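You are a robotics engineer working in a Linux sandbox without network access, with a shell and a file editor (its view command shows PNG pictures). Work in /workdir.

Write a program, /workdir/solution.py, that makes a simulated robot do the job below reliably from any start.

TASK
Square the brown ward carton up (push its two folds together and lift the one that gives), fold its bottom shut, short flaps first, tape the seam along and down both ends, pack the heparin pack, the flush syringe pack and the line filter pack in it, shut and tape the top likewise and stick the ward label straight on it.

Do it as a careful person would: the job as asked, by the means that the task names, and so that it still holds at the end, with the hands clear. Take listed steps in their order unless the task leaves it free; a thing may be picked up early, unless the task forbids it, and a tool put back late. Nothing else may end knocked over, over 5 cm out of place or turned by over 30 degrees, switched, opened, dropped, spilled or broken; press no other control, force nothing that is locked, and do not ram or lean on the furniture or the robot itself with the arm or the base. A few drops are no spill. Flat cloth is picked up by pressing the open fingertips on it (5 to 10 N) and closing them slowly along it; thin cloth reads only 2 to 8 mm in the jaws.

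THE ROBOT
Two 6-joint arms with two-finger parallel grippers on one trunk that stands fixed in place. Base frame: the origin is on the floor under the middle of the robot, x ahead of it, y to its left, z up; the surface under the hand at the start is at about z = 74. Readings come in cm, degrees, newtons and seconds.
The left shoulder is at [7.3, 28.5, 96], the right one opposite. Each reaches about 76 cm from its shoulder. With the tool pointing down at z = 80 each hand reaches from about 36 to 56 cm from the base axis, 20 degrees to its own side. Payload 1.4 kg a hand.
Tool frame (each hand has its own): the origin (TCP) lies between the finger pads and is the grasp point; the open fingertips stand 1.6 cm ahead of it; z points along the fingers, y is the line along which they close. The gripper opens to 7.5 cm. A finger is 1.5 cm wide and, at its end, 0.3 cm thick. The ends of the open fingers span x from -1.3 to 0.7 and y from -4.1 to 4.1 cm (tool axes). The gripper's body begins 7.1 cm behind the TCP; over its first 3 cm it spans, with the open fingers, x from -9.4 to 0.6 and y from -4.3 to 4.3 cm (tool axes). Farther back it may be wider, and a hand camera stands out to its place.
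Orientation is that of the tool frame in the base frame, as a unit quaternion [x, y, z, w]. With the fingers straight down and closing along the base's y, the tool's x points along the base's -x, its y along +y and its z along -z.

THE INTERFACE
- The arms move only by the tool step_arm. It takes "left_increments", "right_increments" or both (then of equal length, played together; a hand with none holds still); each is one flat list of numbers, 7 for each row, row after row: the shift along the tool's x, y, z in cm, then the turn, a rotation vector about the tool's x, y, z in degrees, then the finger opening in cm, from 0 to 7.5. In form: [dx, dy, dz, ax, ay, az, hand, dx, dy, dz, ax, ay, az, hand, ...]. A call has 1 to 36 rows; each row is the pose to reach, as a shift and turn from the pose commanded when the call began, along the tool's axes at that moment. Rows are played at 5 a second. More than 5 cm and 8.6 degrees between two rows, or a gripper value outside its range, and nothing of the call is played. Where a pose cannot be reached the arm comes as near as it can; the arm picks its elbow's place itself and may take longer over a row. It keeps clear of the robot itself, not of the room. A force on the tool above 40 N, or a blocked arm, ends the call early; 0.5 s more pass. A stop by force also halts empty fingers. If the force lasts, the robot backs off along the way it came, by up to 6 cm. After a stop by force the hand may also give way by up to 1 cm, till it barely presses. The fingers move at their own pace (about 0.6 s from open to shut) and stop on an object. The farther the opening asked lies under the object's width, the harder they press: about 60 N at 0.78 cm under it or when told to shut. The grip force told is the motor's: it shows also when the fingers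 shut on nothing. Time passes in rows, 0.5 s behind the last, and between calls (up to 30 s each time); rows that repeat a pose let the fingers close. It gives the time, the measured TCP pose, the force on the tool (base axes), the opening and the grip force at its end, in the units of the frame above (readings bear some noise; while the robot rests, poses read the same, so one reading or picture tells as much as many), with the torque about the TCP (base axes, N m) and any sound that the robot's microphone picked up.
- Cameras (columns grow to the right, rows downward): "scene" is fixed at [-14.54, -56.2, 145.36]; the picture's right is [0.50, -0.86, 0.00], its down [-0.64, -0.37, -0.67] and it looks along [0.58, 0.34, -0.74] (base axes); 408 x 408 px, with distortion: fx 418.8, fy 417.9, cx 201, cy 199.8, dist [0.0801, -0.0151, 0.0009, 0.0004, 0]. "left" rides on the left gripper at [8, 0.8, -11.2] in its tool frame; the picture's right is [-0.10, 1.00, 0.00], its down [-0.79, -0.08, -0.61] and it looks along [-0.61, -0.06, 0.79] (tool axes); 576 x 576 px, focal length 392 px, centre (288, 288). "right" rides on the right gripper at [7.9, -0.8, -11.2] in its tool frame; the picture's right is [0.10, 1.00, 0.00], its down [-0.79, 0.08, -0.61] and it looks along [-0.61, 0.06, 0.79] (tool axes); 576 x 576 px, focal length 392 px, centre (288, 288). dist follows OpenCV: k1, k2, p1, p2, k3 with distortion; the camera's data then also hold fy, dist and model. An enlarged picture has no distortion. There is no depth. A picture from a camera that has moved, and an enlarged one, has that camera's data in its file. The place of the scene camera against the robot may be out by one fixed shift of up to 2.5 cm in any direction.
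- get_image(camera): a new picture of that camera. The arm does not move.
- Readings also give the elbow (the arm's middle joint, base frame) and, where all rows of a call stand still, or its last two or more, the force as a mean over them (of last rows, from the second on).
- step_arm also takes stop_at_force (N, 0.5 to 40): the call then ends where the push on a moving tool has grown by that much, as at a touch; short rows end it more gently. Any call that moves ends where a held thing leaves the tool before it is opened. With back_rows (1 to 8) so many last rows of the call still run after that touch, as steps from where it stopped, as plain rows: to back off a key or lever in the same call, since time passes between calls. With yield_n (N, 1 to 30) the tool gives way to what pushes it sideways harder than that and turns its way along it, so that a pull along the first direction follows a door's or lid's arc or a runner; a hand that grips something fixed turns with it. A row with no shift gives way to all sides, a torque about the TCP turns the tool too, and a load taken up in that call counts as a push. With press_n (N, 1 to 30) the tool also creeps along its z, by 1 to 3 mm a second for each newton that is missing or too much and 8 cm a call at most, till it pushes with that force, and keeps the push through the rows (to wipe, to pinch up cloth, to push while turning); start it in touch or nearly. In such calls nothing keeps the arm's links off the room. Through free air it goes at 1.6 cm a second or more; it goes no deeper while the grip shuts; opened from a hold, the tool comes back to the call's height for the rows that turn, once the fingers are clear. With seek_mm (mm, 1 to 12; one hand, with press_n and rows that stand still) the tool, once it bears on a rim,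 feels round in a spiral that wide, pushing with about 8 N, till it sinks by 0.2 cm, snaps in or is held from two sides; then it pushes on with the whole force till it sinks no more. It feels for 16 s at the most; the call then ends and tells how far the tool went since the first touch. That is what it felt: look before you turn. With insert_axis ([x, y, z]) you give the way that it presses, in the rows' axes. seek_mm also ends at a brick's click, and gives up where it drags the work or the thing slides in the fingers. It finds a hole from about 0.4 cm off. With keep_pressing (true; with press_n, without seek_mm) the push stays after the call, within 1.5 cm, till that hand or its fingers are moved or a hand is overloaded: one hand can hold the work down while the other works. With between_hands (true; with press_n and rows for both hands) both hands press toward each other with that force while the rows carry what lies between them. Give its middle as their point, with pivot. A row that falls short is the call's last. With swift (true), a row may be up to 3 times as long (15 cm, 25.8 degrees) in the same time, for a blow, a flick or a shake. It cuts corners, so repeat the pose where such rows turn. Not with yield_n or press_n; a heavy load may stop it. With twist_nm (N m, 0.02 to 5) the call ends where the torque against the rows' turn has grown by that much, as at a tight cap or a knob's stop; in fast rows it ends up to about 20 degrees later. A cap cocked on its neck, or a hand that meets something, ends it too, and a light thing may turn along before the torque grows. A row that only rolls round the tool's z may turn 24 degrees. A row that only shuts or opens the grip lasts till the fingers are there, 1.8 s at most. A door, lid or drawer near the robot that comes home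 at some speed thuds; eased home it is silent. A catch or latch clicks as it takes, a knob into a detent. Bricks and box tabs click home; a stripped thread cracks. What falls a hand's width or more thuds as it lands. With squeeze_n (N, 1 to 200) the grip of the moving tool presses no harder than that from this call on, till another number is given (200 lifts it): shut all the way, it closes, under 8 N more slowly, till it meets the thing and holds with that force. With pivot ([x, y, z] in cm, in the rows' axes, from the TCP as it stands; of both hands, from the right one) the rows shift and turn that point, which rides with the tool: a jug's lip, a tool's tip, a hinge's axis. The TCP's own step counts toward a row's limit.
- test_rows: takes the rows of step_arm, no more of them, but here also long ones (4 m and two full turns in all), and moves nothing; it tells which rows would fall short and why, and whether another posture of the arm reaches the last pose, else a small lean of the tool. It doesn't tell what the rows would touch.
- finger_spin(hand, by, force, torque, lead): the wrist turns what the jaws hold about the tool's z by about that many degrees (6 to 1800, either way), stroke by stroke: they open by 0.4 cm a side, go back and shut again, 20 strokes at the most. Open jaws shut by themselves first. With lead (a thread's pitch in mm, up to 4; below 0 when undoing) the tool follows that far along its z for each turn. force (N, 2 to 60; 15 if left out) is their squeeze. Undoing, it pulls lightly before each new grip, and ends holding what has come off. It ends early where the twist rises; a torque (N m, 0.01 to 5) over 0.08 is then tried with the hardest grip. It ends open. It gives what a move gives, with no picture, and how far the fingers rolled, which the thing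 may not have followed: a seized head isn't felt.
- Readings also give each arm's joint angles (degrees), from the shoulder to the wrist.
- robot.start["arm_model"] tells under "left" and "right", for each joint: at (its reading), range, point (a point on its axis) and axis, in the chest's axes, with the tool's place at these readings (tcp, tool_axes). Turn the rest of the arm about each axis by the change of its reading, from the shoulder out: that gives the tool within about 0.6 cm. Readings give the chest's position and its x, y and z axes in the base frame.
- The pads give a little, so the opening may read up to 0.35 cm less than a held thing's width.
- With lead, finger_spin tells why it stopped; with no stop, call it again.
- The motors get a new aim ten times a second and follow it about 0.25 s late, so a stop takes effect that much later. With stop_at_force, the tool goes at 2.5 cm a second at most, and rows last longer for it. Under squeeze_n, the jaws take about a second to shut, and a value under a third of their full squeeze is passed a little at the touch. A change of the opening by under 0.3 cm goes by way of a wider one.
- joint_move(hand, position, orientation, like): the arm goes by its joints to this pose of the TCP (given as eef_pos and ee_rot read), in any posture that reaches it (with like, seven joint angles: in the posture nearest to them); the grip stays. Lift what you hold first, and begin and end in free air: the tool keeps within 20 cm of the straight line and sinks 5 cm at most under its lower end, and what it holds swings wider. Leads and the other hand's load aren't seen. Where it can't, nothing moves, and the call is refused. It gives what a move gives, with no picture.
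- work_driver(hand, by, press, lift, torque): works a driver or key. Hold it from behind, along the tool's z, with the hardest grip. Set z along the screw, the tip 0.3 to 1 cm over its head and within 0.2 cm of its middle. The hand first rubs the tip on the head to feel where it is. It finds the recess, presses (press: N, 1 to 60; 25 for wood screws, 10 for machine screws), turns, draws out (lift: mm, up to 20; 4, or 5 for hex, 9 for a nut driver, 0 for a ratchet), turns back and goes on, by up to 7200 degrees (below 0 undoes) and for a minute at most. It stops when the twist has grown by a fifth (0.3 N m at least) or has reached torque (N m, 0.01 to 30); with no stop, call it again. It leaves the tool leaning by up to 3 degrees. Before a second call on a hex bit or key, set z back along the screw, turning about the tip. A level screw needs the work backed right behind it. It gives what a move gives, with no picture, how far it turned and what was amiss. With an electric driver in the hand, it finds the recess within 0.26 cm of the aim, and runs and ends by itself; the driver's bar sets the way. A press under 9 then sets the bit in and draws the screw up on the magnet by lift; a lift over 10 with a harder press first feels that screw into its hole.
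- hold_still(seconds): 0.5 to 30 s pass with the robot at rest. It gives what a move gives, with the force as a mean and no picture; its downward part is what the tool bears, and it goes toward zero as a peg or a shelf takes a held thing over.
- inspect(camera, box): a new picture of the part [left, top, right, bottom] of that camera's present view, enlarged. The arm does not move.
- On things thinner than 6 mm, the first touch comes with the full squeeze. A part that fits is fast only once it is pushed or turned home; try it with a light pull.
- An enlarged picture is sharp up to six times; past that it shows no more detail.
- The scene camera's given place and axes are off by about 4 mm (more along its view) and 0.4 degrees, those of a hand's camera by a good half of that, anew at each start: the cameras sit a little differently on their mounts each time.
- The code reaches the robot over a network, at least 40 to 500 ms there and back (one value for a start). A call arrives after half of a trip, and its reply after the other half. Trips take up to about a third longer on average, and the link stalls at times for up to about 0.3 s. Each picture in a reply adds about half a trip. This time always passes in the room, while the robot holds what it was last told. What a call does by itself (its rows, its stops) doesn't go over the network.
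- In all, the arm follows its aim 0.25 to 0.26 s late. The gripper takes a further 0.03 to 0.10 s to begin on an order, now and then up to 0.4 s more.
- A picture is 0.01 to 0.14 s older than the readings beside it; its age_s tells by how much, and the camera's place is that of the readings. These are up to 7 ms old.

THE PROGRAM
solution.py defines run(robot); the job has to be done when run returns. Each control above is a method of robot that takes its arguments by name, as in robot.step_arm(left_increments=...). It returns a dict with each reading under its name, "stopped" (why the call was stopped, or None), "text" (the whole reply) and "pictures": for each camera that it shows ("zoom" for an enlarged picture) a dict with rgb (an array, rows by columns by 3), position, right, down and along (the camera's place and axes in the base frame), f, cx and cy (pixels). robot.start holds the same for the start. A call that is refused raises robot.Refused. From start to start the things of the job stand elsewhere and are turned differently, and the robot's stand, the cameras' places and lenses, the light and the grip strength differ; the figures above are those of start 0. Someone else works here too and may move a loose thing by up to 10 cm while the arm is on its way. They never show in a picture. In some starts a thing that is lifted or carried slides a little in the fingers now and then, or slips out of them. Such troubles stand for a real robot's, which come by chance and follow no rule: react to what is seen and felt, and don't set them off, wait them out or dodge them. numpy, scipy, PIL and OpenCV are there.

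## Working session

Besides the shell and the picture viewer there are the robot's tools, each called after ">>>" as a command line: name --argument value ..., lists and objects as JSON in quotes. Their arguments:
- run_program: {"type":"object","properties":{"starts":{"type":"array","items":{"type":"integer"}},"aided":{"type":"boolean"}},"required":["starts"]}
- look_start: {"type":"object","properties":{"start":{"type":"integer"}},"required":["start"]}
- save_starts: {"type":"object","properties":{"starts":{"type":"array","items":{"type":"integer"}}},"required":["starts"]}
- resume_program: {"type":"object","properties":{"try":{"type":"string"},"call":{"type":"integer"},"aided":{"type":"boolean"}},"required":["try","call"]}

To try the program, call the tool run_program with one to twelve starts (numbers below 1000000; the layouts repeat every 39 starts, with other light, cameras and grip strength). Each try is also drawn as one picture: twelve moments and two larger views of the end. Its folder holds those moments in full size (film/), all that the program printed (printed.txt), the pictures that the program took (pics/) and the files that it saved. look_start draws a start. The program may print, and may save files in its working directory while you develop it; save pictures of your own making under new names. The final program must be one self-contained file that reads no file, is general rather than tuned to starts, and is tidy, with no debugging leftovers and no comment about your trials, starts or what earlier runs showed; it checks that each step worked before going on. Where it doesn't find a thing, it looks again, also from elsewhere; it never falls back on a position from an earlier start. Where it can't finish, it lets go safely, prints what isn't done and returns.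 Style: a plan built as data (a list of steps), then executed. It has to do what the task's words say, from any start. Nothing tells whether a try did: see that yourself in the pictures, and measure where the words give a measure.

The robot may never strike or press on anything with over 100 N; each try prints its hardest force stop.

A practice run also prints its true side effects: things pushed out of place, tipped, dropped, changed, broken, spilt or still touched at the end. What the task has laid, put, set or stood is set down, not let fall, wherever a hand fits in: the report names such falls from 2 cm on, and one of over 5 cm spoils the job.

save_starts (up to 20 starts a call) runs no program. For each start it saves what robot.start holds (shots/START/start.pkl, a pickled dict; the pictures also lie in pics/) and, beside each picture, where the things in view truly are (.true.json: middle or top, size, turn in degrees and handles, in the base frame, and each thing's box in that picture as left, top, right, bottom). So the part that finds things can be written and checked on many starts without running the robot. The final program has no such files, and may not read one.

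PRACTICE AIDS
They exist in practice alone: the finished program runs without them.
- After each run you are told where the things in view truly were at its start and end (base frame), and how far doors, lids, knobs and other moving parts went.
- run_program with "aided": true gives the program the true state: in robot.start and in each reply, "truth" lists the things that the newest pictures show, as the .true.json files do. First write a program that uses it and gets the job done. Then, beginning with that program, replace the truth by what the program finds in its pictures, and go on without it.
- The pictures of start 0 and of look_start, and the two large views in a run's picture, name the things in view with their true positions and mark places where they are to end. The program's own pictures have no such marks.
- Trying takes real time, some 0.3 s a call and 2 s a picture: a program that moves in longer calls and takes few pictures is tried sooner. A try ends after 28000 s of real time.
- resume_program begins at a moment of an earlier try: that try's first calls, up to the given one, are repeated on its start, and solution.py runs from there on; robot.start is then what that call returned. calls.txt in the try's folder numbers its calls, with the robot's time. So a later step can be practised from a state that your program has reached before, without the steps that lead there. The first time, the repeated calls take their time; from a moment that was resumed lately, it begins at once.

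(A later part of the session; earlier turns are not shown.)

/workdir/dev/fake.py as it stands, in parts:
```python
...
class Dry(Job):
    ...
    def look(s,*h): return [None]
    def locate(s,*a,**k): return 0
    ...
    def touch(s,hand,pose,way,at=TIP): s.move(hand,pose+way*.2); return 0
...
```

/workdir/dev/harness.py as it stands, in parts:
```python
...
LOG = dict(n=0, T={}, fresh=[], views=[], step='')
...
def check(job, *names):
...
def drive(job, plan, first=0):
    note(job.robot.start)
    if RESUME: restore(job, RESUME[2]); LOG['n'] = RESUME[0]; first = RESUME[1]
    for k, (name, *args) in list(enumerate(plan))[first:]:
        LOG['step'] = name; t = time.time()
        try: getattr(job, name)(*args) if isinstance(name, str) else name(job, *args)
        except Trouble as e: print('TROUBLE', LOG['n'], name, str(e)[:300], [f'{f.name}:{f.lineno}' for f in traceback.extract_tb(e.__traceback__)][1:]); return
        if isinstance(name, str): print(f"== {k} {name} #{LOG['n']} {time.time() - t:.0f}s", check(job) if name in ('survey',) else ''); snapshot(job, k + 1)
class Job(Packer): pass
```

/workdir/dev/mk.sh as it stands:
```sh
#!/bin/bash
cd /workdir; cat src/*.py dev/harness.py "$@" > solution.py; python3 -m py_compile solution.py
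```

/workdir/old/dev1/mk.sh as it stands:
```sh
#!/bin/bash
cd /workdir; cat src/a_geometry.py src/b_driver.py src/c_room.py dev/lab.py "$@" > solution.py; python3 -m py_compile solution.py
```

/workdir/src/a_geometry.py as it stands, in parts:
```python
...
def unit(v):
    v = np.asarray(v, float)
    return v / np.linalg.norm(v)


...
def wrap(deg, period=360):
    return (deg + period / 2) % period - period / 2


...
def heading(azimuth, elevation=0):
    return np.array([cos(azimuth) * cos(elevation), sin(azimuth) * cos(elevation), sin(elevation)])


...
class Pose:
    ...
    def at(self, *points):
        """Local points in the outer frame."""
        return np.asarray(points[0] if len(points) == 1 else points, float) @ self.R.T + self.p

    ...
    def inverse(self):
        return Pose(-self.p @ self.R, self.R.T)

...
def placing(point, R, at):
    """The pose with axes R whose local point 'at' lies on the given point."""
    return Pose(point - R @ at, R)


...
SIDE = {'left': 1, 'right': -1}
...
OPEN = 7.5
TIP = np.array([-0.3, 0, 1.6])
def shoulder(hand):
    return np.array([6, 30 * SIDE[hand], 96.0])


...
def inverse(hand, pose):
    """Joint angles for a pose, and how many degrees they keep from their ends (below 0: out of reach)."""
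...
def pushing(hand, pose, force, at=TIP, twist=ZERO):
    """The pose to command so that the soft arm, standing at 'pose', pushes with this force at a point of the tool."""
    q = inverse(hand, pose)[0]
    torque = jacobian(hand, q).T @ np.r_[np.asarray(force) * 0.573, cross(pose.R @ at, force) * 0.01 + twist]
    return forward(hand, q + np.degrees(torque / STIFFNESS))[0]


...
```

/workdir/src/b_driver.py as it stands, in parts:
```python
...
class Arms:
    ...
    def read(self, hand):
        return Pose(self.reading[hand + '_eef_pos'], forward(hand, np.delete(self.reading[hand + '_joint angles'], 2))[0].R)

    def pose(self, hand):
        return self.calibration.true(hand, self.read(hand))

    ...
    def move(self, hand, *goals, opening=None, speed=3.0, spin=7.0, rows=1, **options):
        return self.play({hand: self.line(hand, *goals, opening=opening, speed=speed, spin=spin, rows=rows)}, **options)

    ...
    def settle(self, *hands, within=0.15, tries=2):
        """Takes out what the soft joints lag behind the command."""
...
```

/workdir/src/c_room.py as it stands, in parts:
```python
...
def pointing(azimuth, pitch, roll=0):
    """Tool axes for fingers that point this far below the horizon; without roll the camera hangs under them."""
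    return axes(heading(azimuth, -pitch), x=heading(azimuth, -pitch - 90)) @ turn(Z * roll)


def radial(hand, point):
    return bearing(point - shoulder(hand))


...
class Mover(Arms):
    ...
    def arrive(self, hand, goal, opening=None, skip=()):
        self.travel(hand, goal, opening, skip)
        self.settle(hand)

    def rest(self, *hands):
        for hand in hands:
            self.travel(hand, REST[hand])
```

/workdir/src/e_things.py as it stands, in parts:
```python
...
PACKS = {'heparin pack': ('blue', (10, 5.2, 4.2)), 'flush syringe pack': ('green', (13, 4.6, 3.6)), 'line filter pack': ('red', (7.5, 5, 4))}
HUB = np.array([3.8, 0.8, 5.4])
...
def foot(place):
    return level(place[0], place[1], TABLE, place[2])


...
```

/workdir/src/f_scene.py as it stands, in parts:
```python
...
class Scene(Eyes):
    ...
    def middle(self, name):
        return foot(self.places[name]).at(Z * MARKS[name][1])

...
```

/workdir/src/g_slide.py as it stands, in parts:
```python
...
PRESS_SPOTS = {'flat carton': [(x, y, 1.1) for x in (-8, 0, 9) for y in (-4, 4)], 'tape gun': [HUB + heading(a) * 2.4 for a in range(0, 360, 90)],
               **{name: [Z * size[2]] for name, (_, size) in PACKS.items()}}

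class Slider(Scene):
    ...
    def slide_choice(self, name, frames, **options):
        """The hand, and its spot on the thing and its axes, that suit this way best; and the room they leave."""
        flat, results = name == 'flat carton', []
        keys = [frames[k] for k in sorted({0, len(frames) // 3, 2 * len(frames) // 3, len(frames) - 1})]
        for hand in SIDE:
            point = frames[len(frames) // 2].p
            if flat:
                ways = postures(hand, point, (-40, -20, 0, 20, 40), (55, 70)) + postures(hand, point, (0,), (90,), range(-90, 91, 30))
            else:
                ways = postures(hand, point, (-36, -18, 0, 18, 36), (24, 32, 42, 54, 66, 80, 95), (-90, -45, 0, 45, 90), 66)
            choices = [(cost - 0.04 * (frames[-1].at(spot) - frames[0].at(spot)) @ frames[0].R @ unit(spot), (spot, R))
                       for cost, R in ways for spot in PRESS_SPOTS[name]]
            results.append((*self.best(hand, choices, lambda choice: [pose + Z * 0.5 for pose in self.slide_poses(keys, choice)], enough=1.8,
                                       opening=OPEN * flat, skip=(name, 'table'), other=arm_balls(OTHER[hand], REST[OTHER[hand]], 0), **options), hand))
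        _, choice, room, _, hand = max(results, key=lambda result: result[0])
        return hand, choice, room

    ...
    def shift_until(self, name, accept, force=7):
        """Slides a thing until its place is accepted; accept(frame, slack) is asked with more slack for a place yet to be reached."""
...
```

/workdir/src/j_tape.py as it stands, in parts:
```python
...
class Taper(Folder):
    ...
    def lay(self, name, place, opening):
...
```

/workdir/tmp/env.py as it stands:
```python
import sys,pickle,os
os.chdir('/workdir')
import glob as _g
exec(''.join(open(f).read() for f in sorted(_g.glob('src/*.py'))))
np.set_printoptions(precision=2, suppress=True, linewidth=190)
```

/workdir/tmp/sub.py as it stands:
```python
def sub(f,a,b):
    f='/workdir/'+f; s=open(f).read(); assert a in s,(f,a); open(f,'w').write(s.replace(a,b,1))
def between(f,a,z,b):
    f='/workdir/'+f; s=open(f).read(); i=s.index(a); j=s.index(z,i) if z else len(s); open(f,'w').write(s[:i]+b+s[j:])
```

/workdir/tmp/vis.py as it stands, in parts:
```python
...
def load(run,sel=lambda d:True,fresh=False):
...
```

>>> resume_program --try "081_start22" --call 366 --aided true

```text
start 22: the program ran to its end; ended at 824 s after 3 calls; force stops 1, the hardest at 44 N; side effects: wc heparin was dropped, not set down; heparin pack was let fall 6 cm into its place; picture: runs/082_start22/film.png
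truly, at the start (base frame, cm): brown ward carton middle [51.3, -27.7, 74.2], turned -133.0 degrees; heparin pack middle [60.4, -4.8, 76.1], turned -135.0 degrees; brown ward carton inside top [47.9, -24.5, 81.8], turned -133.0 degrees; flush syringe pack middle [67.6, -9.9, 75.8], turned -116.0 degrees; line filter pack middle [73.7, -28.7, 76.0], turned 63.0 degrees; ward label middle [79.2, -13.8, 81.5], turned -128.0 degrees; brown ward carton back bottom flap middle [34.4, -32.4, 75.1], turned to 0.0 degrees (shut 90.0, open 0.0); brown ward carton back wall middle [41.1, -38.7, 75.1], turned to 178.0 degrees (shut 90.0, open 0.0); brown ward carton front bottom flap middle [44.6, -21.5, 74.2], turned to 0.0 degrees (shut 90.0, open 0.0); brown ward carton left bottom flap middle [47.3, -19.2, 74.8], turned to 0.0 degrees (shut 90.0, open 0.0); red tape gun middle [26.2, -54.9, 76.9], turned -41.0 degrees; brown ward carton back top flap middle [47.7, -44.9, 75.1], turned to 0.0 degrees (shut 90.0, open 0.0); brown ward carton left wall middle [53.7, -25.2, 74.8], turned to 2.0 degrees (shut 90.0, open 0.0); brown ward carton front top flap middle [58.0, -34.0, 74.2], turned to 0.0 degrees (shut 90.0, open 0.0); brown ward carton left top flap middle [60.1, -31.1, 74.8], turned to 0.0 degrees (shut 90.0, open 0.0)
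truly, at the end (base frame, cm): brown ward carton middle [47.7, -27.4, 79.5], turned -89.0 degrees; heparin pack middle [43.1, -26.3, 76.8], turned -75.0 degrees; brown ward carton inside top [40.0, -27.6, 74.8], turned -89.0 degrees; flush syringe pack middle [71.9, -10.8, 75.8], turned -109.0 degrees; line filter pack middle [73.7, -28.7, 76.0], turned 63.0 degrees; ward label middle [79.2, -13.8, 81.5], turned -128.0 degrees; brown ward carton back top flap middle [32.4, -28.5, 88.6], turned to -0.2 degrees (shut 90.0, open 0.0); brown ward carton left top flap middle [39.8, -16.7, 88.2], turned to -0.8 degrees (shut 90.0, open 0.0); brown ward carton back wall middle [32.4, -28.5, 79.5], turned to 92.6 degrees (shut 90.0, open 0.0); brown ward carton front top flap middle [47.8, -27.4, 88.6], turned to -1.4 degrees (shut 90.0, open 0.0); brown ward carton right top flap middle [40.3, -39.1, 88.2], turned to 0.9 degrees (shut 90.0, open 0.0); brown ward carton left wall middle [39.8, -16.8, 79.5], turned to 87.4 degrees (shut 90.0, open 0.0); brown ward carton back bottom flap middle [36.2, -28.4, 74.2], turned to 90.0 degrees (shut 90.0, open 0.0); brown ward carton right wall middle [40.3, -39.1, 79.5], turned to 87.4 degrees (shut 90.0, open 0.0); brown ward carton left bottom flap middle [40.0, -20.6, 74.5], turned to 89.7 degrees (shut 90.0, open 0.0); brown ward carton front bottom flap middle [43.9, -27.5, 74.2], turned to 90.1 degrees (shut 90.0, open 0.0)
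truly, parts that move: brown ward carton back bottom flap turns from 90 (shut) to 0 (open) degrees: 0 at the start, 0 to 90.1 on the way, 90 at the end; brown ward carton back wall turns from 90 (shut) to 0 (open) degrees: 178 at the start, 92.6 to 178 on the way, 92.6 at the end; brown ward carton front bottom flap turns from 90 (shut) to 0 (open) degrees: 0 at the start, 0 to 90.2 on the way, 90.1 at the end; brown ward carton left bottom flap turns from 90 (shut) to 0 (open) degrees: 0 at the start, 0 to 89.7 on the way, 89.7 at the end; brown ward carton back top flap turns from 90 (shut) to 0 (open) degrees: 0 at the start, -0.2 to 0.9 on the way, -0.2 at the end; brown ward carton left wall turns from 90 (shut) to 0 (open) degrees: 2 at the start, 2 to 87.4 on the way, 87.4 at the end; brown ward carton front top flap turns from 90 (shut) to 0 (open) degrees: 0 at the start, -1.4 to 0.4 on the way, -1.4 at the end; brown ward carton left top flap turns from 90 (shut) to 0 (open) degrees: 0 at the start, -0.8 to 0 on the way, -0.8 at the end
#332 before l[39.8, -16.8, 79.5] r[40.3, -39.1, 79.5] b[32.4, -28.5, 79.5] [47.7, -27.4, 79.5] -89.0 90 bbf=90 fbf=90 ftf=-1 lbf=90 ltf=-1 lw=87 rtf=1 rw=87
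  ! 333 ['right hand out of reach, approached as far as the arm can: row 9 (row 9: joint 6 at its end (1 is at the shoulder); short by 0.8 cm and 2.0 degrees)']
TROUBLE 333 <function tests at 0x7f560ab9b1a0> right hand out of reach, approached as far as the arm can: row 9 (row 9: joint 6 at its end (1 is at the shoulder); short by 0.8 cm and 2.0 degrees) ['tests:2180', 'arrive:588', 'travel:585', 'play:376']
```

```bash
cd /workdir; cat > dev/x2.py <<'EOF'
def tests(j):
    n='line filter pack'; j.rest('left')
    for pitch,op,force,way in ((42,0,7,-X),(42,0,14,-X),(42,1.5,7,-X),(54,0,7,-X),(32,0,7,-X),(42,0,7,Y),(42,0,7,X),(66,0,7,-X)):
        j.locate(n,'right'); c=np.array(LOG['T'][n]['centre']); top=j.middle(n)+Z*.7
        P=placing(top,pointing(0,pitch),TIP)
        if inverse('right',P+Z*4)[1]<3: print(pitch,'out'); continue
        j.arrive('right',P+Z*4,op); j.move('right',P+Z*1.8); j.settle('right',tries=1)
        sink=j.touch('right',P+Z*.8,-Z)-.8; print()
        for k in range(4):
            j.move('right',pushing('right',P-Z*sink+way*.8*k,(way*.35*(k>0)-Z)*force),speed=1.2,rows=2)
            if k in (0,3): print('  ',k,j.pose('right').at(TIP)-top,j.reading['right_ft_force'],end='')
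        j.move('right',P+Z*4+way*2); j.look('right'); print(pitch,op,force,way,'off',(top-c)[:2],'moved',(np.array(LOG['T'][n]['centre'])-c)[:2])
def run(robot): drive(Job(robot),[('survey',),(tests,)])
EOF
dev/mk.sh dev/x2.py
```

```text
(no output)
```

>>> run_program --starts '[22]' --aided true

```text
start 22: the program ran to its end; ended at 143 s after 102 calls; force stops 0; side effects: none; picture: runs/083_start22/film.png
truly, at the start (base frame, cm): brown ward carton middle [51.3, -27.7, 74.2], turned -133.0 degrees; heparin pack middle [60.4, -4.8, 76.1], turned -135.0 degrees; brown ward carton inside top [47.9, -24.5, 81.8], turned -133.0 degrees; flush syringe pack middle [67.6, -9.9, 75.8], turned -116.0 degrees; line filter pack middle [73.7, -28.7, 76.0], turned 63.0 degrees; ward label middle [79.2, -13.8, 81.5], turned -128.0 degrees; brown ward carton back bottom flap middle [34.4, -32.4, 75.1], turned to 0.0 degrees (shut 90.0, open 0.0); brown ward carton back wall middle [41.1, -38.7, 75.1], turned to 178.0 degrees (shut 90.0, open 0.0); brown ward carton front bottom flap middle [44.6, -21.5, 74.2], turned to 0.0 degrees (shut 90.0, open 0.0); brown ward carton left bottom flap middle [47.3, -19.2, 74.8], turned to 0.0 degrees (shut 90.0, open 0.0); red tape gun middle [26.2, -54.9, 76.9], turned -41.0 degrees; brown ward carton back top flap middle [47.7, -44.9, 75.1], turned to 0.0 degrees (shut 90.0, open 0.0); brown ward carton left wall middle [53.7, -25.2, 74.8], turned to 2.0 degrees (shut 90.0, open 0.0); brown ward carton front top flap middle [58.0, -34.0, 74.2], turned to 0.0 degrees (shut 90.0, open 0.0); brown ward carton left top flap middle [60.1, -31.1, 74.8], turned to 0.0 degrees (shut 90.0, open 0.0)
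truly, at the end (base frame, cm): heparin pack middle [60.4, -4.8, 76.1], turned -135.0 degrees; brown ward carton inside top [47.9, -24.5, 81.8], turned -133.0 degrees; flush syringe pack middle [67.6, -9.9, 75.8], turned -116.0 degrees; line filter pack middle [73.7, -28.7, 76.0], turned 63.0 degrees; ward label middle [79.2, -13.8, 81.5], turned -128.0 degrees; brown ward carton left top flap middle [60.1, -31.1, 74.8], turned to 0.0 degrees (shut 90.0, open 0.0); brown ward carton front top flap middle [58.0, -34.0, 74.2], turned to 0.0 degrees (shut 90.0, open 0.0); brown ward carton left wall middle [53.7, -25.2, 74.8], turned to 2.0 degrees (shut 90.0, open 0.0); brown ward carton left bottom flap middle [47.3, -19.2, 74.8], turned to 0.0 degrees (shut 90.0, open 0.0); brown ward carton front bottom flap middle [44.6, -21.5, 74.2], turned to 0.0 degrees (shut 90.0, open 0.0); brown ward carton back top flap middle [47.7, -44.9, 75.1], turned to 0.0 degrees (shut 90.0, open 0.0); brown ward carton back wall middle [41.1, -38.7, 75.1], turned to 178.0 degrees (shut 90.0, open 0.0); label feeder middle [81.2, -15.4, 77.7], turned -128.0 degrees; brown ward carton back bottom flap middle [34.4, -32.4, 75.1], turned to 0.0 degrees (shut 90.0, open 0.0); brown ward carton right bottom flap middle [32.3, -35.3, 74.4], turned to -0.0 degrees (shut 90.0, open 0.0); carton leaflet middle [67.0, -64.3, 87.3], turned -129.0 degrees
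truly, parts that move: brown ward carton back bottom flap turns from 90 (shut) to 0 (open) degrees: 0 at the start, 0 to 0 on the way, 0 at the end; brown ward carton back wall turns from 90 (shut) to 0 (open) degrees: 178 at the start, 178 to 178 on the way, 178 at the end; brown ward carton front bottom flap turns from 90 (shut) to 0 (open) degrees: 0 at the start, 0 to 0 on the way, 0 at the end; brown ward carton left bottom flap turns from 90 (shut) to 0 (open) degrees: 0 at the start, 0 to 0 on the way, 0 at the end; brown ward carton back top flap turns from 90 (shut) to 0 (open) degrees: 0 at the start, 0 to 0 on the way, 0 at the end; brown ward carton left wall turns from 90 (shut) to 0 (open) degrees: 2 at the start, 2 to 2 on the way, 2 at the end; brown ward carton front top flap turns from 90 (shut) to 0 (open) degrees: 0 at the start, 0 to 0 on the way, 0 at the end; brown ward carton left top flap turns from 90 (shut) to 0 (open) degrees: 0 at the start, 0 to 0 on the way, 0 at the end
== 0 survey #16 34s fla[-0.5 -0.5 -0.3] tap[-0.5 -0.5  0.6] war[ 0.  -0.9  0. ] hep[ 0.2 -0.4 -0.8] flu[ 0.1 -0.4 -1. ] lin[-0.4 -0.6 -0.3]
   touch 0.2 -0.43   touch 0.6 -0.46
   0 [ 0.12 -0.09  0.97] [-3.3, 0.0, 6.6]   3 [-2.44 -0.07  0.86] [2.2, 0.1, 8.8]42 0 7 [-1. -0. -0.] off [ 0.71 -1.01] moved [0. 0.]
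   touch 0.2 -0.38   touch 0.6 -0.37
   0 [-0.35 -0.01  0.51] [1.2, 1.5, 14.1]   3 [-3.29 -0.08  0.3 ] [1.6, 0.4, 16.6]42 0 14 [-1. -0. -0.] off [ 0.78 -1.02] moved [0. 0.]
   touch 0.2 -0.33   touch 0.6 -0.36
   0 [ 0.08 -0.1   0.95] [2.8, -0.2, 8.1]   3 [-2.5   0.02  0.81] [2.1, 0.0, 8.1]42 1.5 7 [-1. -0. -0.] off [ 0.72 -0.97] moved [0. 0.]
54 out
   touch 0.2 -0.41   touch 0.6 -0.39
   0 [ 0.13 -0.08  0.96] [-2.7, -0.2, 6.1]   3 [-2.37 -0.03  0.86] [2.1, -0.4, 8.5]32 0 7 [-1. -0. -0.] off [ 0.72 -1.  ] moved [0. 0.]
   touch 0.2 -0.28   touch 0.6 -0.31
   0 [ 0.07 -0.05  0.9 ] [2.6, -0.1, 7.9]   3 [-0.02  3.27  0.89] [1.2, 0.1, 7.3]42 0 7 [0. 1. 0.] off [ 0.74 -0.89] moved [0. 0.]
   touch 0.2 -0.3   touch 0.6 -0.22
   0 [ 0.1  -0.08  0.84] [-2.1, -0.4, 7.5]   3 [ 1.16 -0.06 -0.09] [-0.4, -0.3, 4.3]42 0 7 [1. 0. 0.] off [ 0.77 -1.13] moved [0. 0.]
66 out
```

```bash
cd /workdir; grep -h "slide" runs/*/printed.txt | cut -c1-110 | sort | uniq -c | sort -rn | head -12; cat > tmp/t.py <<'EOF'
exec(open('/workdir/tmp/vis.py').read())
for r in ('078','081'):
  V=load(f'runs/{r}_start22',lambda d:286<d['n']<292)
  for v in V[:1]: print(v.rec['n'],v.tool.p,v.tool.R[:,2],v.tool.R[:,0],v.camera.p)
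L=pickle.load(open('tmp/lay.pkl','rb')); out=[]
for n,T in L.items():
    for p in PACKS:
        if p in T:
            c=np.array(T[p]['centre']); r={h:np.hypot(*(c-shoulder(h))[:2]) for h in SIDE}; h=min(r,key=r.get)
            out.append((round(r[h]),h[0],n,p[:3],round(abs(wrap(T[p]['yaw']-radial(h,c),180)))))
print(len(out),sorted(out)[::-1][:36])
EOF
python3 tmp/t.py; cat > dev/x2.py <<'EOF'
def one(j,hand,n,top,az,pitch,roll,op,force,way,tn=None):
    tn=tn or n; c=np.array(LOG['T'][tn]['centre'])
    P=placing(top,pointing(radial(hand,top)+az,pitch,roll),TIP)
    if inverse(hand,P+Z*4)[1]<3: print(pitch,'out'); return
    j.arrive(hand,P+Z*4,op); j.move(hand,P+Z*1.8); j.settle(hand,tries=1)
    import io,contextlib
    with contextlib.redirect_stdout(io.StringIO()): sink=j.touch(hand,P+Z*.8,-Z)-.8
    j.move(hand,*[pushing(hand,P-Z*sink+way*.8*k,(way*.35*(k>0)-Z)*force) for k in range(4)],speed=1.2,rows=2)
    j.move(hand,P+Z*4+way*2); j.locate(n,hand,j.look(hand)); print(n[:4],az,pitch,roll,op,force,way[:2],'sink',round(sink,1),'moved',(np.array(LOG['T'][tn]['centre'])-c)[:2])
def tests(j):
    n='heparin pack'; j.rest('left'); s=1
    for az,pitch,roll,op in ((0,32,0,0),(0,42,0,0),(0,54,0,0),(0,60,0,0),(0,42,45,0),(0,42,90,0),(0,54,45,0),(0,54,90,0),(0,54,0,2.5),(0,42,-90,0)):
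        one(j,'right',n,j.middle(n)+Z*.7,az,pitch,roll,op,7,heading(135)*s if pitch>50 else -X)
        s=-s if pitch>50 else s
    n='flat carton'
    for pitch,way in ((55,X),(70,-X),(90,Y)):
        one(j,'right',n,foot(j.places[n]).at(0,0,1.1),0,pitch,0,OPEN,8,way,'left wall')
    n='tape gun'
    for pitch,way in ((54,X),(66,-X),(80,-Y),(95,Y)):
        one(j,'right',n,foot(j.places[n]).at(HUB),0,pitch,0,0,9,way,'red tape gun')
def run(robot): drive(Job(robot),[('survey',),(tests,)])
EOF
dev/mk.sh dev/x2.py
```

```text
      2    slide heparin pack right [60.53 -5.35] [60.53 -2.35] 0 room 3.5
      1    touch 0.2 -1.11   touch 0.6 -0.96   touch 1.0 -0.79   touch 1.4 -0.61   touch 1.8 -0.43   touch 2.2 -0.28  
      1    touch 0.2 -0.2   touch 0.6 -0.15   slide line filter pack right [ 74.76 -29.39] [ 70.26 -29.39] 0 room 1.7
      1    touch 0.2 -0.2   touch 0.6 -0.12   slide line filter pack right [ 74.72 -29.31] [ 70.22 -29.31] 0 room 1.8
      1    touch 0.2 -0.17   touch 0.6 -0.1TROUBLE 414 pack the line filter pack does not slide where it should ['pack
      1    touch 0.2 -0.17   touch 0.6 -0.13   slide line filter pack right [ 74.76 -29.4 ] [ 70.26 -29.4 ] 0 room 1.7
      1    touch 0.2 -0.16   touch 0.6 -0.12   slide line filter pack right [ 74.78 -29.26] [ 70.28 -29.26] 0 room 1.7
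      1    touch 0.2 -0.1   touch 0.6 0.05   touch 1.0 0.13   slide flush syringe pack right [ 51.1  -21.46] [ 64.6  -
      1    slide line filter pack right [ 73.1  -29.14] [ 70.1  -29.14] 0 room 4.3
      1    slide line filter pack right [ 73.1  -29.14] [ 70.1  -29.14] 0 room 4.0
      1    slide line filter pack left [54.28 13.86] [54.28 16.86] 0 room 6.8
      1    slide line filter pack left [44.66 -8.92] [47.66 -2.92] 0 room 7.7
289 [57.64 -5.62 84.75] [ 0.59  0.08 -0.81] [-0.8  -0.1  -0.59] [44.58 -8.16 89.09]
290 [58.01 -6.65 84.64] [ 0.53  0.26 -0.81] [-0.73 -0.35 -0.59] [ 46.37 -13.13  89.07]
117 [(68, 'r', 22, 'lin', 62), (67, 'r', 20, 'flu', 68), (67, 'r', 1, 'lin', 44), (67, 'l', 30, 'lin', 30), (66, 'r', 14, 'lin', 22), (66, 'r', 9, 'flu', 77), (66, 'l', 26, 'flu', 87), (65, 'r', 22, 'flu', 46), (65, 'r', 16, 'flu', 21), (65, 'r', 2, 'flu', 31), (63, 'r', 19, 'flu', 61), (63, 'r', 18, 'hep', 61), (63, 'r', 14, 'flu', 16), (62, 'r', 34, 'lin', 63), (62, 'l', 34, 'hep', 1), (62, 'l', 28, 'hep', 89), (62, 'l', 10, 'flu', 72), (61, 'r', 33, 'flu', 14), (60, 'r', 37, 'lin', 10), (60, 'r', 32, 'flu', 43), (60, 'r', 22, 'hep', 20), (60, 'r', 19, 'lin', 69), (60, 'r', 15, 'flu', 33), (60, 'r', 11, 'lin', 61), (60, 'r', 10, 'lin', 66), (60, 'r', 6, 'lin', 7), (60, 'r', 6, 'flu', 57), (60, 'l', 8, 'flu', 3), (59, 'r', 32, 'lin', 1), (59, 'r', 30, 'flu', 12), (59, 'r', 29, 'flu', 83), (59, 'r', 2, 'lin', 18), (59, 'l', 13, 'flu', 89), (59, 'l', 12, 'flu', 67), (58, 'r', 31, 'lin', 27), (58, 'r', 27, 'lin', 33)]
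```

>>> run_program --starts '[22]' --aided true

```text
start 22: the program ran to its end; ended at 246 s after 172 calls; force stops 0; side effects: none; picture: runs/084_start22/film.png
truly, at the start (base frame, cm): brown ward carton middle [51.3, -27.7, 74.2], turned -133.0 degrees; heparin pack middle [60.4, -4.8, 76.1], turned -135.0 degrees; brown ward carton inside top [47.9, -24.5, 81.8], turned -133.0 degrees; flush syringe pack middle [67.6, -9.9, 75.8], turned -116.0 degrees; line filter pack middle [73.7, -28.7, 76.0], turned 63.0 degrees; ward label middle [79.2, -13.8, 81.5], turned -128.0 degrees; brown ward carton back bottom flap middle [34.4, -32.4, 75.1], turned to 0.0 degrees (shut 90.0, open 0.0); brown ward carton back wall middle [41.1, -38.7, 75.1], turned to 178.0 degrees (shut 90.0, open 0.0); brown ward carton front bottom flap middle [44.6, -21.5, 74.2], turned to 0.0 degrees (shut 90.0, open 0.0); brown ward carton left bottom flap middle [47.3, -19.2, 74.8], turned to 0.0 degrees (shut 90.0, open 0.0); red tape gun middle [26.2, -54.9, 76.9], turned -41.0 degrees; brown ward carton back top flap middle [47.7, -44.9, 75.1], turned to 0.0 degrees (shut 90.0, open 0.0); brown ward carton left wall middle [53.7, -25.2, 74.8], turned to 2.0 degrees (shut 90.0, open 0.0); brown ward carton front top flap middle [58.0, -34.0, 74.2], turned to 0.0 degrees (shut 90.0, open 0.0); brown ward carton left top flap middle [60.1, -31.1, 74.8], turned to 0.0 degrees (shut 90.0, open 0.0)
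truly, at the end (base frame, cm): heparin pack middle [58.9, -3.5, 76.1], turned -133.0 degrees; brown ward carton inside top [48.0, -22.7, 81.8], turned -132.0 degrees; flush syringe pack middle [67.6, -9.9, 75.8], turned -116.0 degrees; line filter pack middle [73.7, -28.7, 76.0], turned 63.0 degrees; ward label middle [79.2, -13.8, 81.5], turned -128.0 degrees; red tape gun middle [26.7, -54.1, 76.9], turned -40.0 degrees; brown ward carton right top flap middle [45.4, -45.4, 74.4], turned to -0.0 degrees (shut 90.0, open 0.0); brown ward carton right wall middle [39.0, -39.6, 74.4], turned to 2.0 degrees (shut 90.0, open 0.0); brown ward carton back wall middle [41.3, -36.9, 75.1], turned to 178.0 degrees (shut 90.0, open 0.0); brown ward carton back top flap middle [48.1, -43.1, 75.1], turned to 0.0 degrees (shut 90.0, open 0.0); brown ward carton right bottom flap middle [32.5, -33.7, 74.4], turned to -0.0 degrees (shut 90.0, open 0.0); blue band vial middle [14.4, -75.2, 77.5], turned -165.0 degrees; yellow band vial middle [8.8, -69.6, 77.5], turned -105.0 degrees; brown ward carton back bottom flap middle [34.6, -30.8, 75.1], turned to 0.0 degrees (shut 90.0, open 0.0); green band vial middle [19.9, -80.7, 77.5], turned -125.0 degrees; red band vial middle [3.3, -64.1, 77.5], turned -145.0 degrees
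truly, parts that move: brown ward carton back bottom flap turns from 90 (shut) to 0 (open) degrees: 0 at the start, 0 to 0 on the way, 0 at the end; brown ward carton back wall turns from 90 (shut) to 0 (open) degrees: 178 at the start, 178 to 178 on the way, 178 at the end; brown ward carton front bottom flap turns from 90 (shut) to 0 (open) degrees: 0 at the start, 0 to 0.1 on the way, 0.1 at the end; brown ward carton left bottom flap turns from 90 (shut) to 0 (open) degrees: 0 at the start, 0 to 0 on the way, 0 at the end; brown ward carton back top flap turns from 90 (shut) to 0 (open) degrees: 0 at the start, 0 to 0 on the way, 0 at the end; brown ward carton left wall turns from 90 (shut) to 0 (open) degrees: 2 at the start, 2 to 2 on the way, 2 at the end; brown ward carton front top flap turns from 90 (shut) to 0 (open) degrees: 0 at the start, 0 to 0.1 on the way, 0.1 at the end; brown ward carton left top flap turns from 90 (shut) to 0 (open) degrees: 0 at the start, 0 to 0 on the way, 0 at the end
== 0 survey #16 41s fla[-0.4 -0.5 -0.3] tap[-0.5 -0.5  0.6] war[-0.  -0.8  0.4] hep[ 0.2 -0.4 -0.9] flu[ 0.1 -0.4 -1. ] lin[-0.3 -0.6  0.8]
hepa 0 32 0 0 7 [-1. -0.] sink -1.3 moved [0.1 0.1]
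hepa 0 42 0 0 7 [-1. -0.] sink -0.9 moved [0. 0.]
hepa 0 54 0 0 7 [-0.71  0.71] sink -0.7 moved [-1.5  1. ]
hepa 0 60 0 0 7 [ 0.71 -0.71] sink -0.4 moved [ 1.7 -1.1]
hepa 0 42 45 0 7 [-1. -0.] sink -0.7 moved [ 0.  -0.2]
hepa 0 42 90 0 7 [-1. -0.] sink -0.1 moved [0. 0.]
hepa 0 54 45 0 7 [-0.71  0.71] sink -0.4 moved [-1.6  1.6]
hepa 0 54 90 0 7 [ 0.71 -0.71] sink -0.1 moved [ 1.5 -1.5]
hepa 0 54 0 2.5 7 [-0.71  0.71] sink -0.5 moved [-1.7  1.4]
hepa 0 42 -90 0 7 [-1. -0.] sink -0.1 moved [0. 0.]
flat 0 55 0 7.5 8 [1. 0.] sink -0.7 moved [ 2.1 -0.1]
flat 0 70 0 7.5 8 [-1. -0.] sink -0.4 moved [-1.8  0. ]
flat 0 90 0 7.5 8 [0. 1.] sink -0.1 moved [-0.2  2. ]
tape 0 54 0 0 9 [1. 0.] sink -1.1 moved [ 2.1 -0.2]
tape 0 66 0 0 9 [-1. -0.] sink -0.8 moved [-1.4  0. ]
tape 0 80 0 0 9 [-0. -1.] sink -0.5 moved [ 0.1 -1.1]
tape 0 95 0 0 9 [0. 1.] sink -0.3 moved [-0.3  2.1]
```

```bash
cd /workdir; cat > tmp/e1.py <<'EOF'
from sub import *
sub('src/g_slide.py',"**{name: [Z * size[2]] for name, (_, size) in PACKS.items()}}","**{name: [np.array([s * (size[0] / 2 - 2.2), 0, size[2]]) for s in (0, -1, 1)] for name, (_, size) in PACKS.items()}}")
sub('src/g_slide.py',"(24, 32, 42, 54, 66, 80, 95)","(48, 54, 66, 80, 95)")
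sub('src/g_slide.py',"""            choices = [(cost - 0.04 * (frames[-1].at(spot) - frames[0].at(spot)) @ frames[0].R @ unit(spot), (spot, R))
                       for cost, R in ways for spot in PRESS_SPOTS[name]]
""","""            # A wide thing follows best when it is pressed at its front; a pack, which may tip, in its middle.
            costs = [0.4 * abs(spot[0]) if name in PACKS else 0.04 * (frames[0].at(spot) - frames[-1].at(spot)) @ frames[0].R @ unit(spot)
                     for spot in PRESS_SPOTS[name]]
            choices = [(cost + more, (spot, R)) for cost, R in ways for more, spot in zip(costs, PRESS_SPOTS[name])]
""")
sub('src/g_slide.py',"skip=(name, 'table'), other","skip=(name, 'table')[:1 + flat], other")
sub('dev/x2.py',"((0,32,0,0),(0,42,0,0),(0,54,0,0),(0,60,0,0),(0,42,45,0),(0,42,90,0),(0,54,45,0),(0,54,90,0),(0,54,0,2.5),(0,42,-90,0))","((0,44,0,0),(0,46,0,0),(0,48,0,0),(0,50,0,0),(0,46,90,0),(0,48,90,0),(0,46,45,0),(0,48,45,0))")
sub('dev/x2.py',"heading(135)*s if pitch>50 else -X)","-X*s)")
sub('dev/x2.py',"s=-s if pitch>50 else s","s=1 if j.places[n][0]>59 else -1")
between('dev/x2.py',"    n='flat carton'","def run","""    n='line filter pack'; j.shift_until(n,lambda f,slack: f.p[0]<69-slack); print(check(j,n))
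""")
EOF
PYTHONPATH=tmp python3 tmp/e1.py; dev/mk.sh dev/x2.py
```

```text
(no output)
```

>>> run_program --starts '[22]' --aided true

```text
start 22: the program ran to its end; ended at 153 s after 102 calls; force stops 0; side effects: none; picture: runs/085_start22/film.png
truly, at the start (base frame, cm): brown ward carton middle [51.3, -27.7, 74.2], turned -133.0 degrees; heparin pack middle [60.4, -4.8, 76.1], turned -135.0 degrees; brown ward carton inside top [47.9, -24.5, 81.8], turned -133.0 degrees; flush syringe pack middle [67.6, -9.9, 75.8], turned -116.0 degrees; line filter pack middle [73.7, -28.7, 76.0], turned 63.0 degrees; ward label middle [79.2, -13.8, 81.5], turned -128.0 degrees; brown ward carton back bottom flap middle [34.4, -32.4, 75.1], turned to 0.0 degrees (shut 90.0, open 0.0); brown ward carton back wall middle [41.1, -38.7, 75.1], turned to 178.0 degrees (shut 90.0, open 0.0); brown ward carton front bottom flap middle [44.6, -21.5, 74.2], turned to 0.0 degrees (shut 90.0, open 0.0); brown ward carton left bottom flap middle [47.3, -19.2, 74.8], turned to 0.0 degrees (shut 90.0, open 0.0); red tape gun middle [26.2, -54.9, 76.9], turned -41.0 degrees; brown ward carton back top flap middle [47.7, -44.9, 75.1], turned to 0.0 degrees (shut 90.0, open 0.0); brown ward carton left wall middle [53.7, -25.2, 74.8], turned to 2.0 degrees (shut 90.0, open 0.0); brown ward carton front top flap middle [58.0, -34.0, 74.2], turned to 0.0 degrees (shut 90.0, open 0.0); brown ward carton left top flap middle [60.1, -31.1, 74.8], turned to 0.0 degrees (shut 90.0, open 0.0)
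truly, at the end (base frame, cm): heparin pack middle [56.5, -5.4, 76.1], turned -135.0 degrees; flush syringe pack middle [67.6, -9.9, 75.8], turned -116.0 degrees; line filter pack middle [66.4, -36.4, 76.0], turned 63.0 degrees; ward label middle [79.2, -13.8, 81.5], turned -128.0 degrees; brown ward carton left top flap middle [60.1, -31.1, 74.8], turned to 0.0 degrees (shut 90.0, open 0.0); brown ward carton front top flap middle [58.0, -34.0, 74.2], turned to 0.0 degrees (shut 90.0, open 0.0); brown ward carton left wall middle [53.7, -25.2, 74.8], turned to 2.0 degrees (shut 90.0, open 0.0); brown ward carton back top flap middle [47.7, -44.9, 75.1], turned to 0.0 degrees (shut 90.0, open 0.0); brown ward carton back wall middle [41.1, -38.7, 75.1], turned to 178.0 degrees (shut 90.0, open 0.0); brown ward carton left bottom flap middle [47.3, -19.2, 74.8], turned to 0.0 degrees (shut 90.0, open 0.0); brown ward carton front bottom flap middle [44.6, -21.5, 74.2], turned to 0.0 degrees (shut 90.0, open 0.0); carton leaflet middle [67.0, -64.3, 87.3], turned -129.0 degrees; label feeder middle [81.2, -15.4, 77.7], turned -128.0 degrees; brown ward carton back bottom flap middle [34.4, -32.4, 75.1], turned to 0.0 degrees (shut 90.0, open 0.0); brown ward carton right bottom flap middle [32.3, -35.3, 74.4], turned to -0.0 degrees (shut 90.0, open 0.0); red tape gun middle [26.2, -54.9, 76.9], turned -41.0 degrees
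truly, parts that move: brown ward carton back bottom flap turns from 90 (shut) to 0 (open) degrees: 0 at the start, 0 to 0 on the way, 0 at the end; brown ward carton back wall turns from 90 (shut) to 0 (open) degrees: 178 at the start, 178 to 178 on the way, 178 at the end; brown ward carton front bottom flap turns from 90 (shut) to 0 (open) degrees: 0 at the start, 0 to 0 on the way, 0 at the end; brown ward carton left bottom flap turns from 90 (shut) to 0 (open) degrees: 0 at the start, 0 to 0 on the way, 0 at the end; brown ward carton back top flap turns from 90 (shut) to 0 (open) degrees: 0 at the start, 0 to 0 on the way, 0 at the end; brown ward carton left wall turns from 90 (shut) to 0 (open) degrees: 2 at the start, 2 to 2 on the way, 2 at the end; brown ward carton front top flap turns from 90 (shut) to 0 (open) degrees: 0 at the start, 0 to 0 on the way, 0 at the end; brown ward carton left top flap turns from 90 (shut) to 0 (open) degrees: 0 at the start, 0 to 0 on the way, 0 at the end
== 0 survey #16 38s fla[-0.5 -0.5 -0.3] tap[-0.5 -0.5  0.6] war[-0.  -0.8  0.4] hep[ 0.1 -0.5 -0.7] flu[ 0.1 -0.4 -0.4] lin[-0.4 -0.6  0.5]
hepa 0 44 0 0 7 [-1. -0.] sink -1.2 moved [0. 0.]
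hepa 0 46 0 0 7 [-1. -0.] sink -1.0 moved [-2.4 -0.4]
hepa 0 48 0 0 7 [1. 0.] sink -0.8 moved [2.2 0.4]
hepa 0 50 0 0 7 [-1. -0.] sink -0.7 moved [-2.6 -0.4]
hepa 0 46 90 0 7 [1. 0.] sink -0.1 moved [2.2 0.2]
hepa 0 48 90 0 7 [-1. -0.] sink -0.1 moved [-2.7 -0.5]
hepa 0 46 45 0 7 [1. 0.] sink -0.5 moved [2.1 0.3]
hepa 0 48 45 0 7 [-1. -0.] sink -0.4 moved [-2.7 -0.2]
   slide line filter pack right [ 74.03 -29.74] [ 66.53 -37.24] 0 room 3.4
   touch 0.2 0.22   touch 0.6 0.51   touch 1.0 0.63   touch 1.4 0.64lin[-0.  -0.6  0.3]
```

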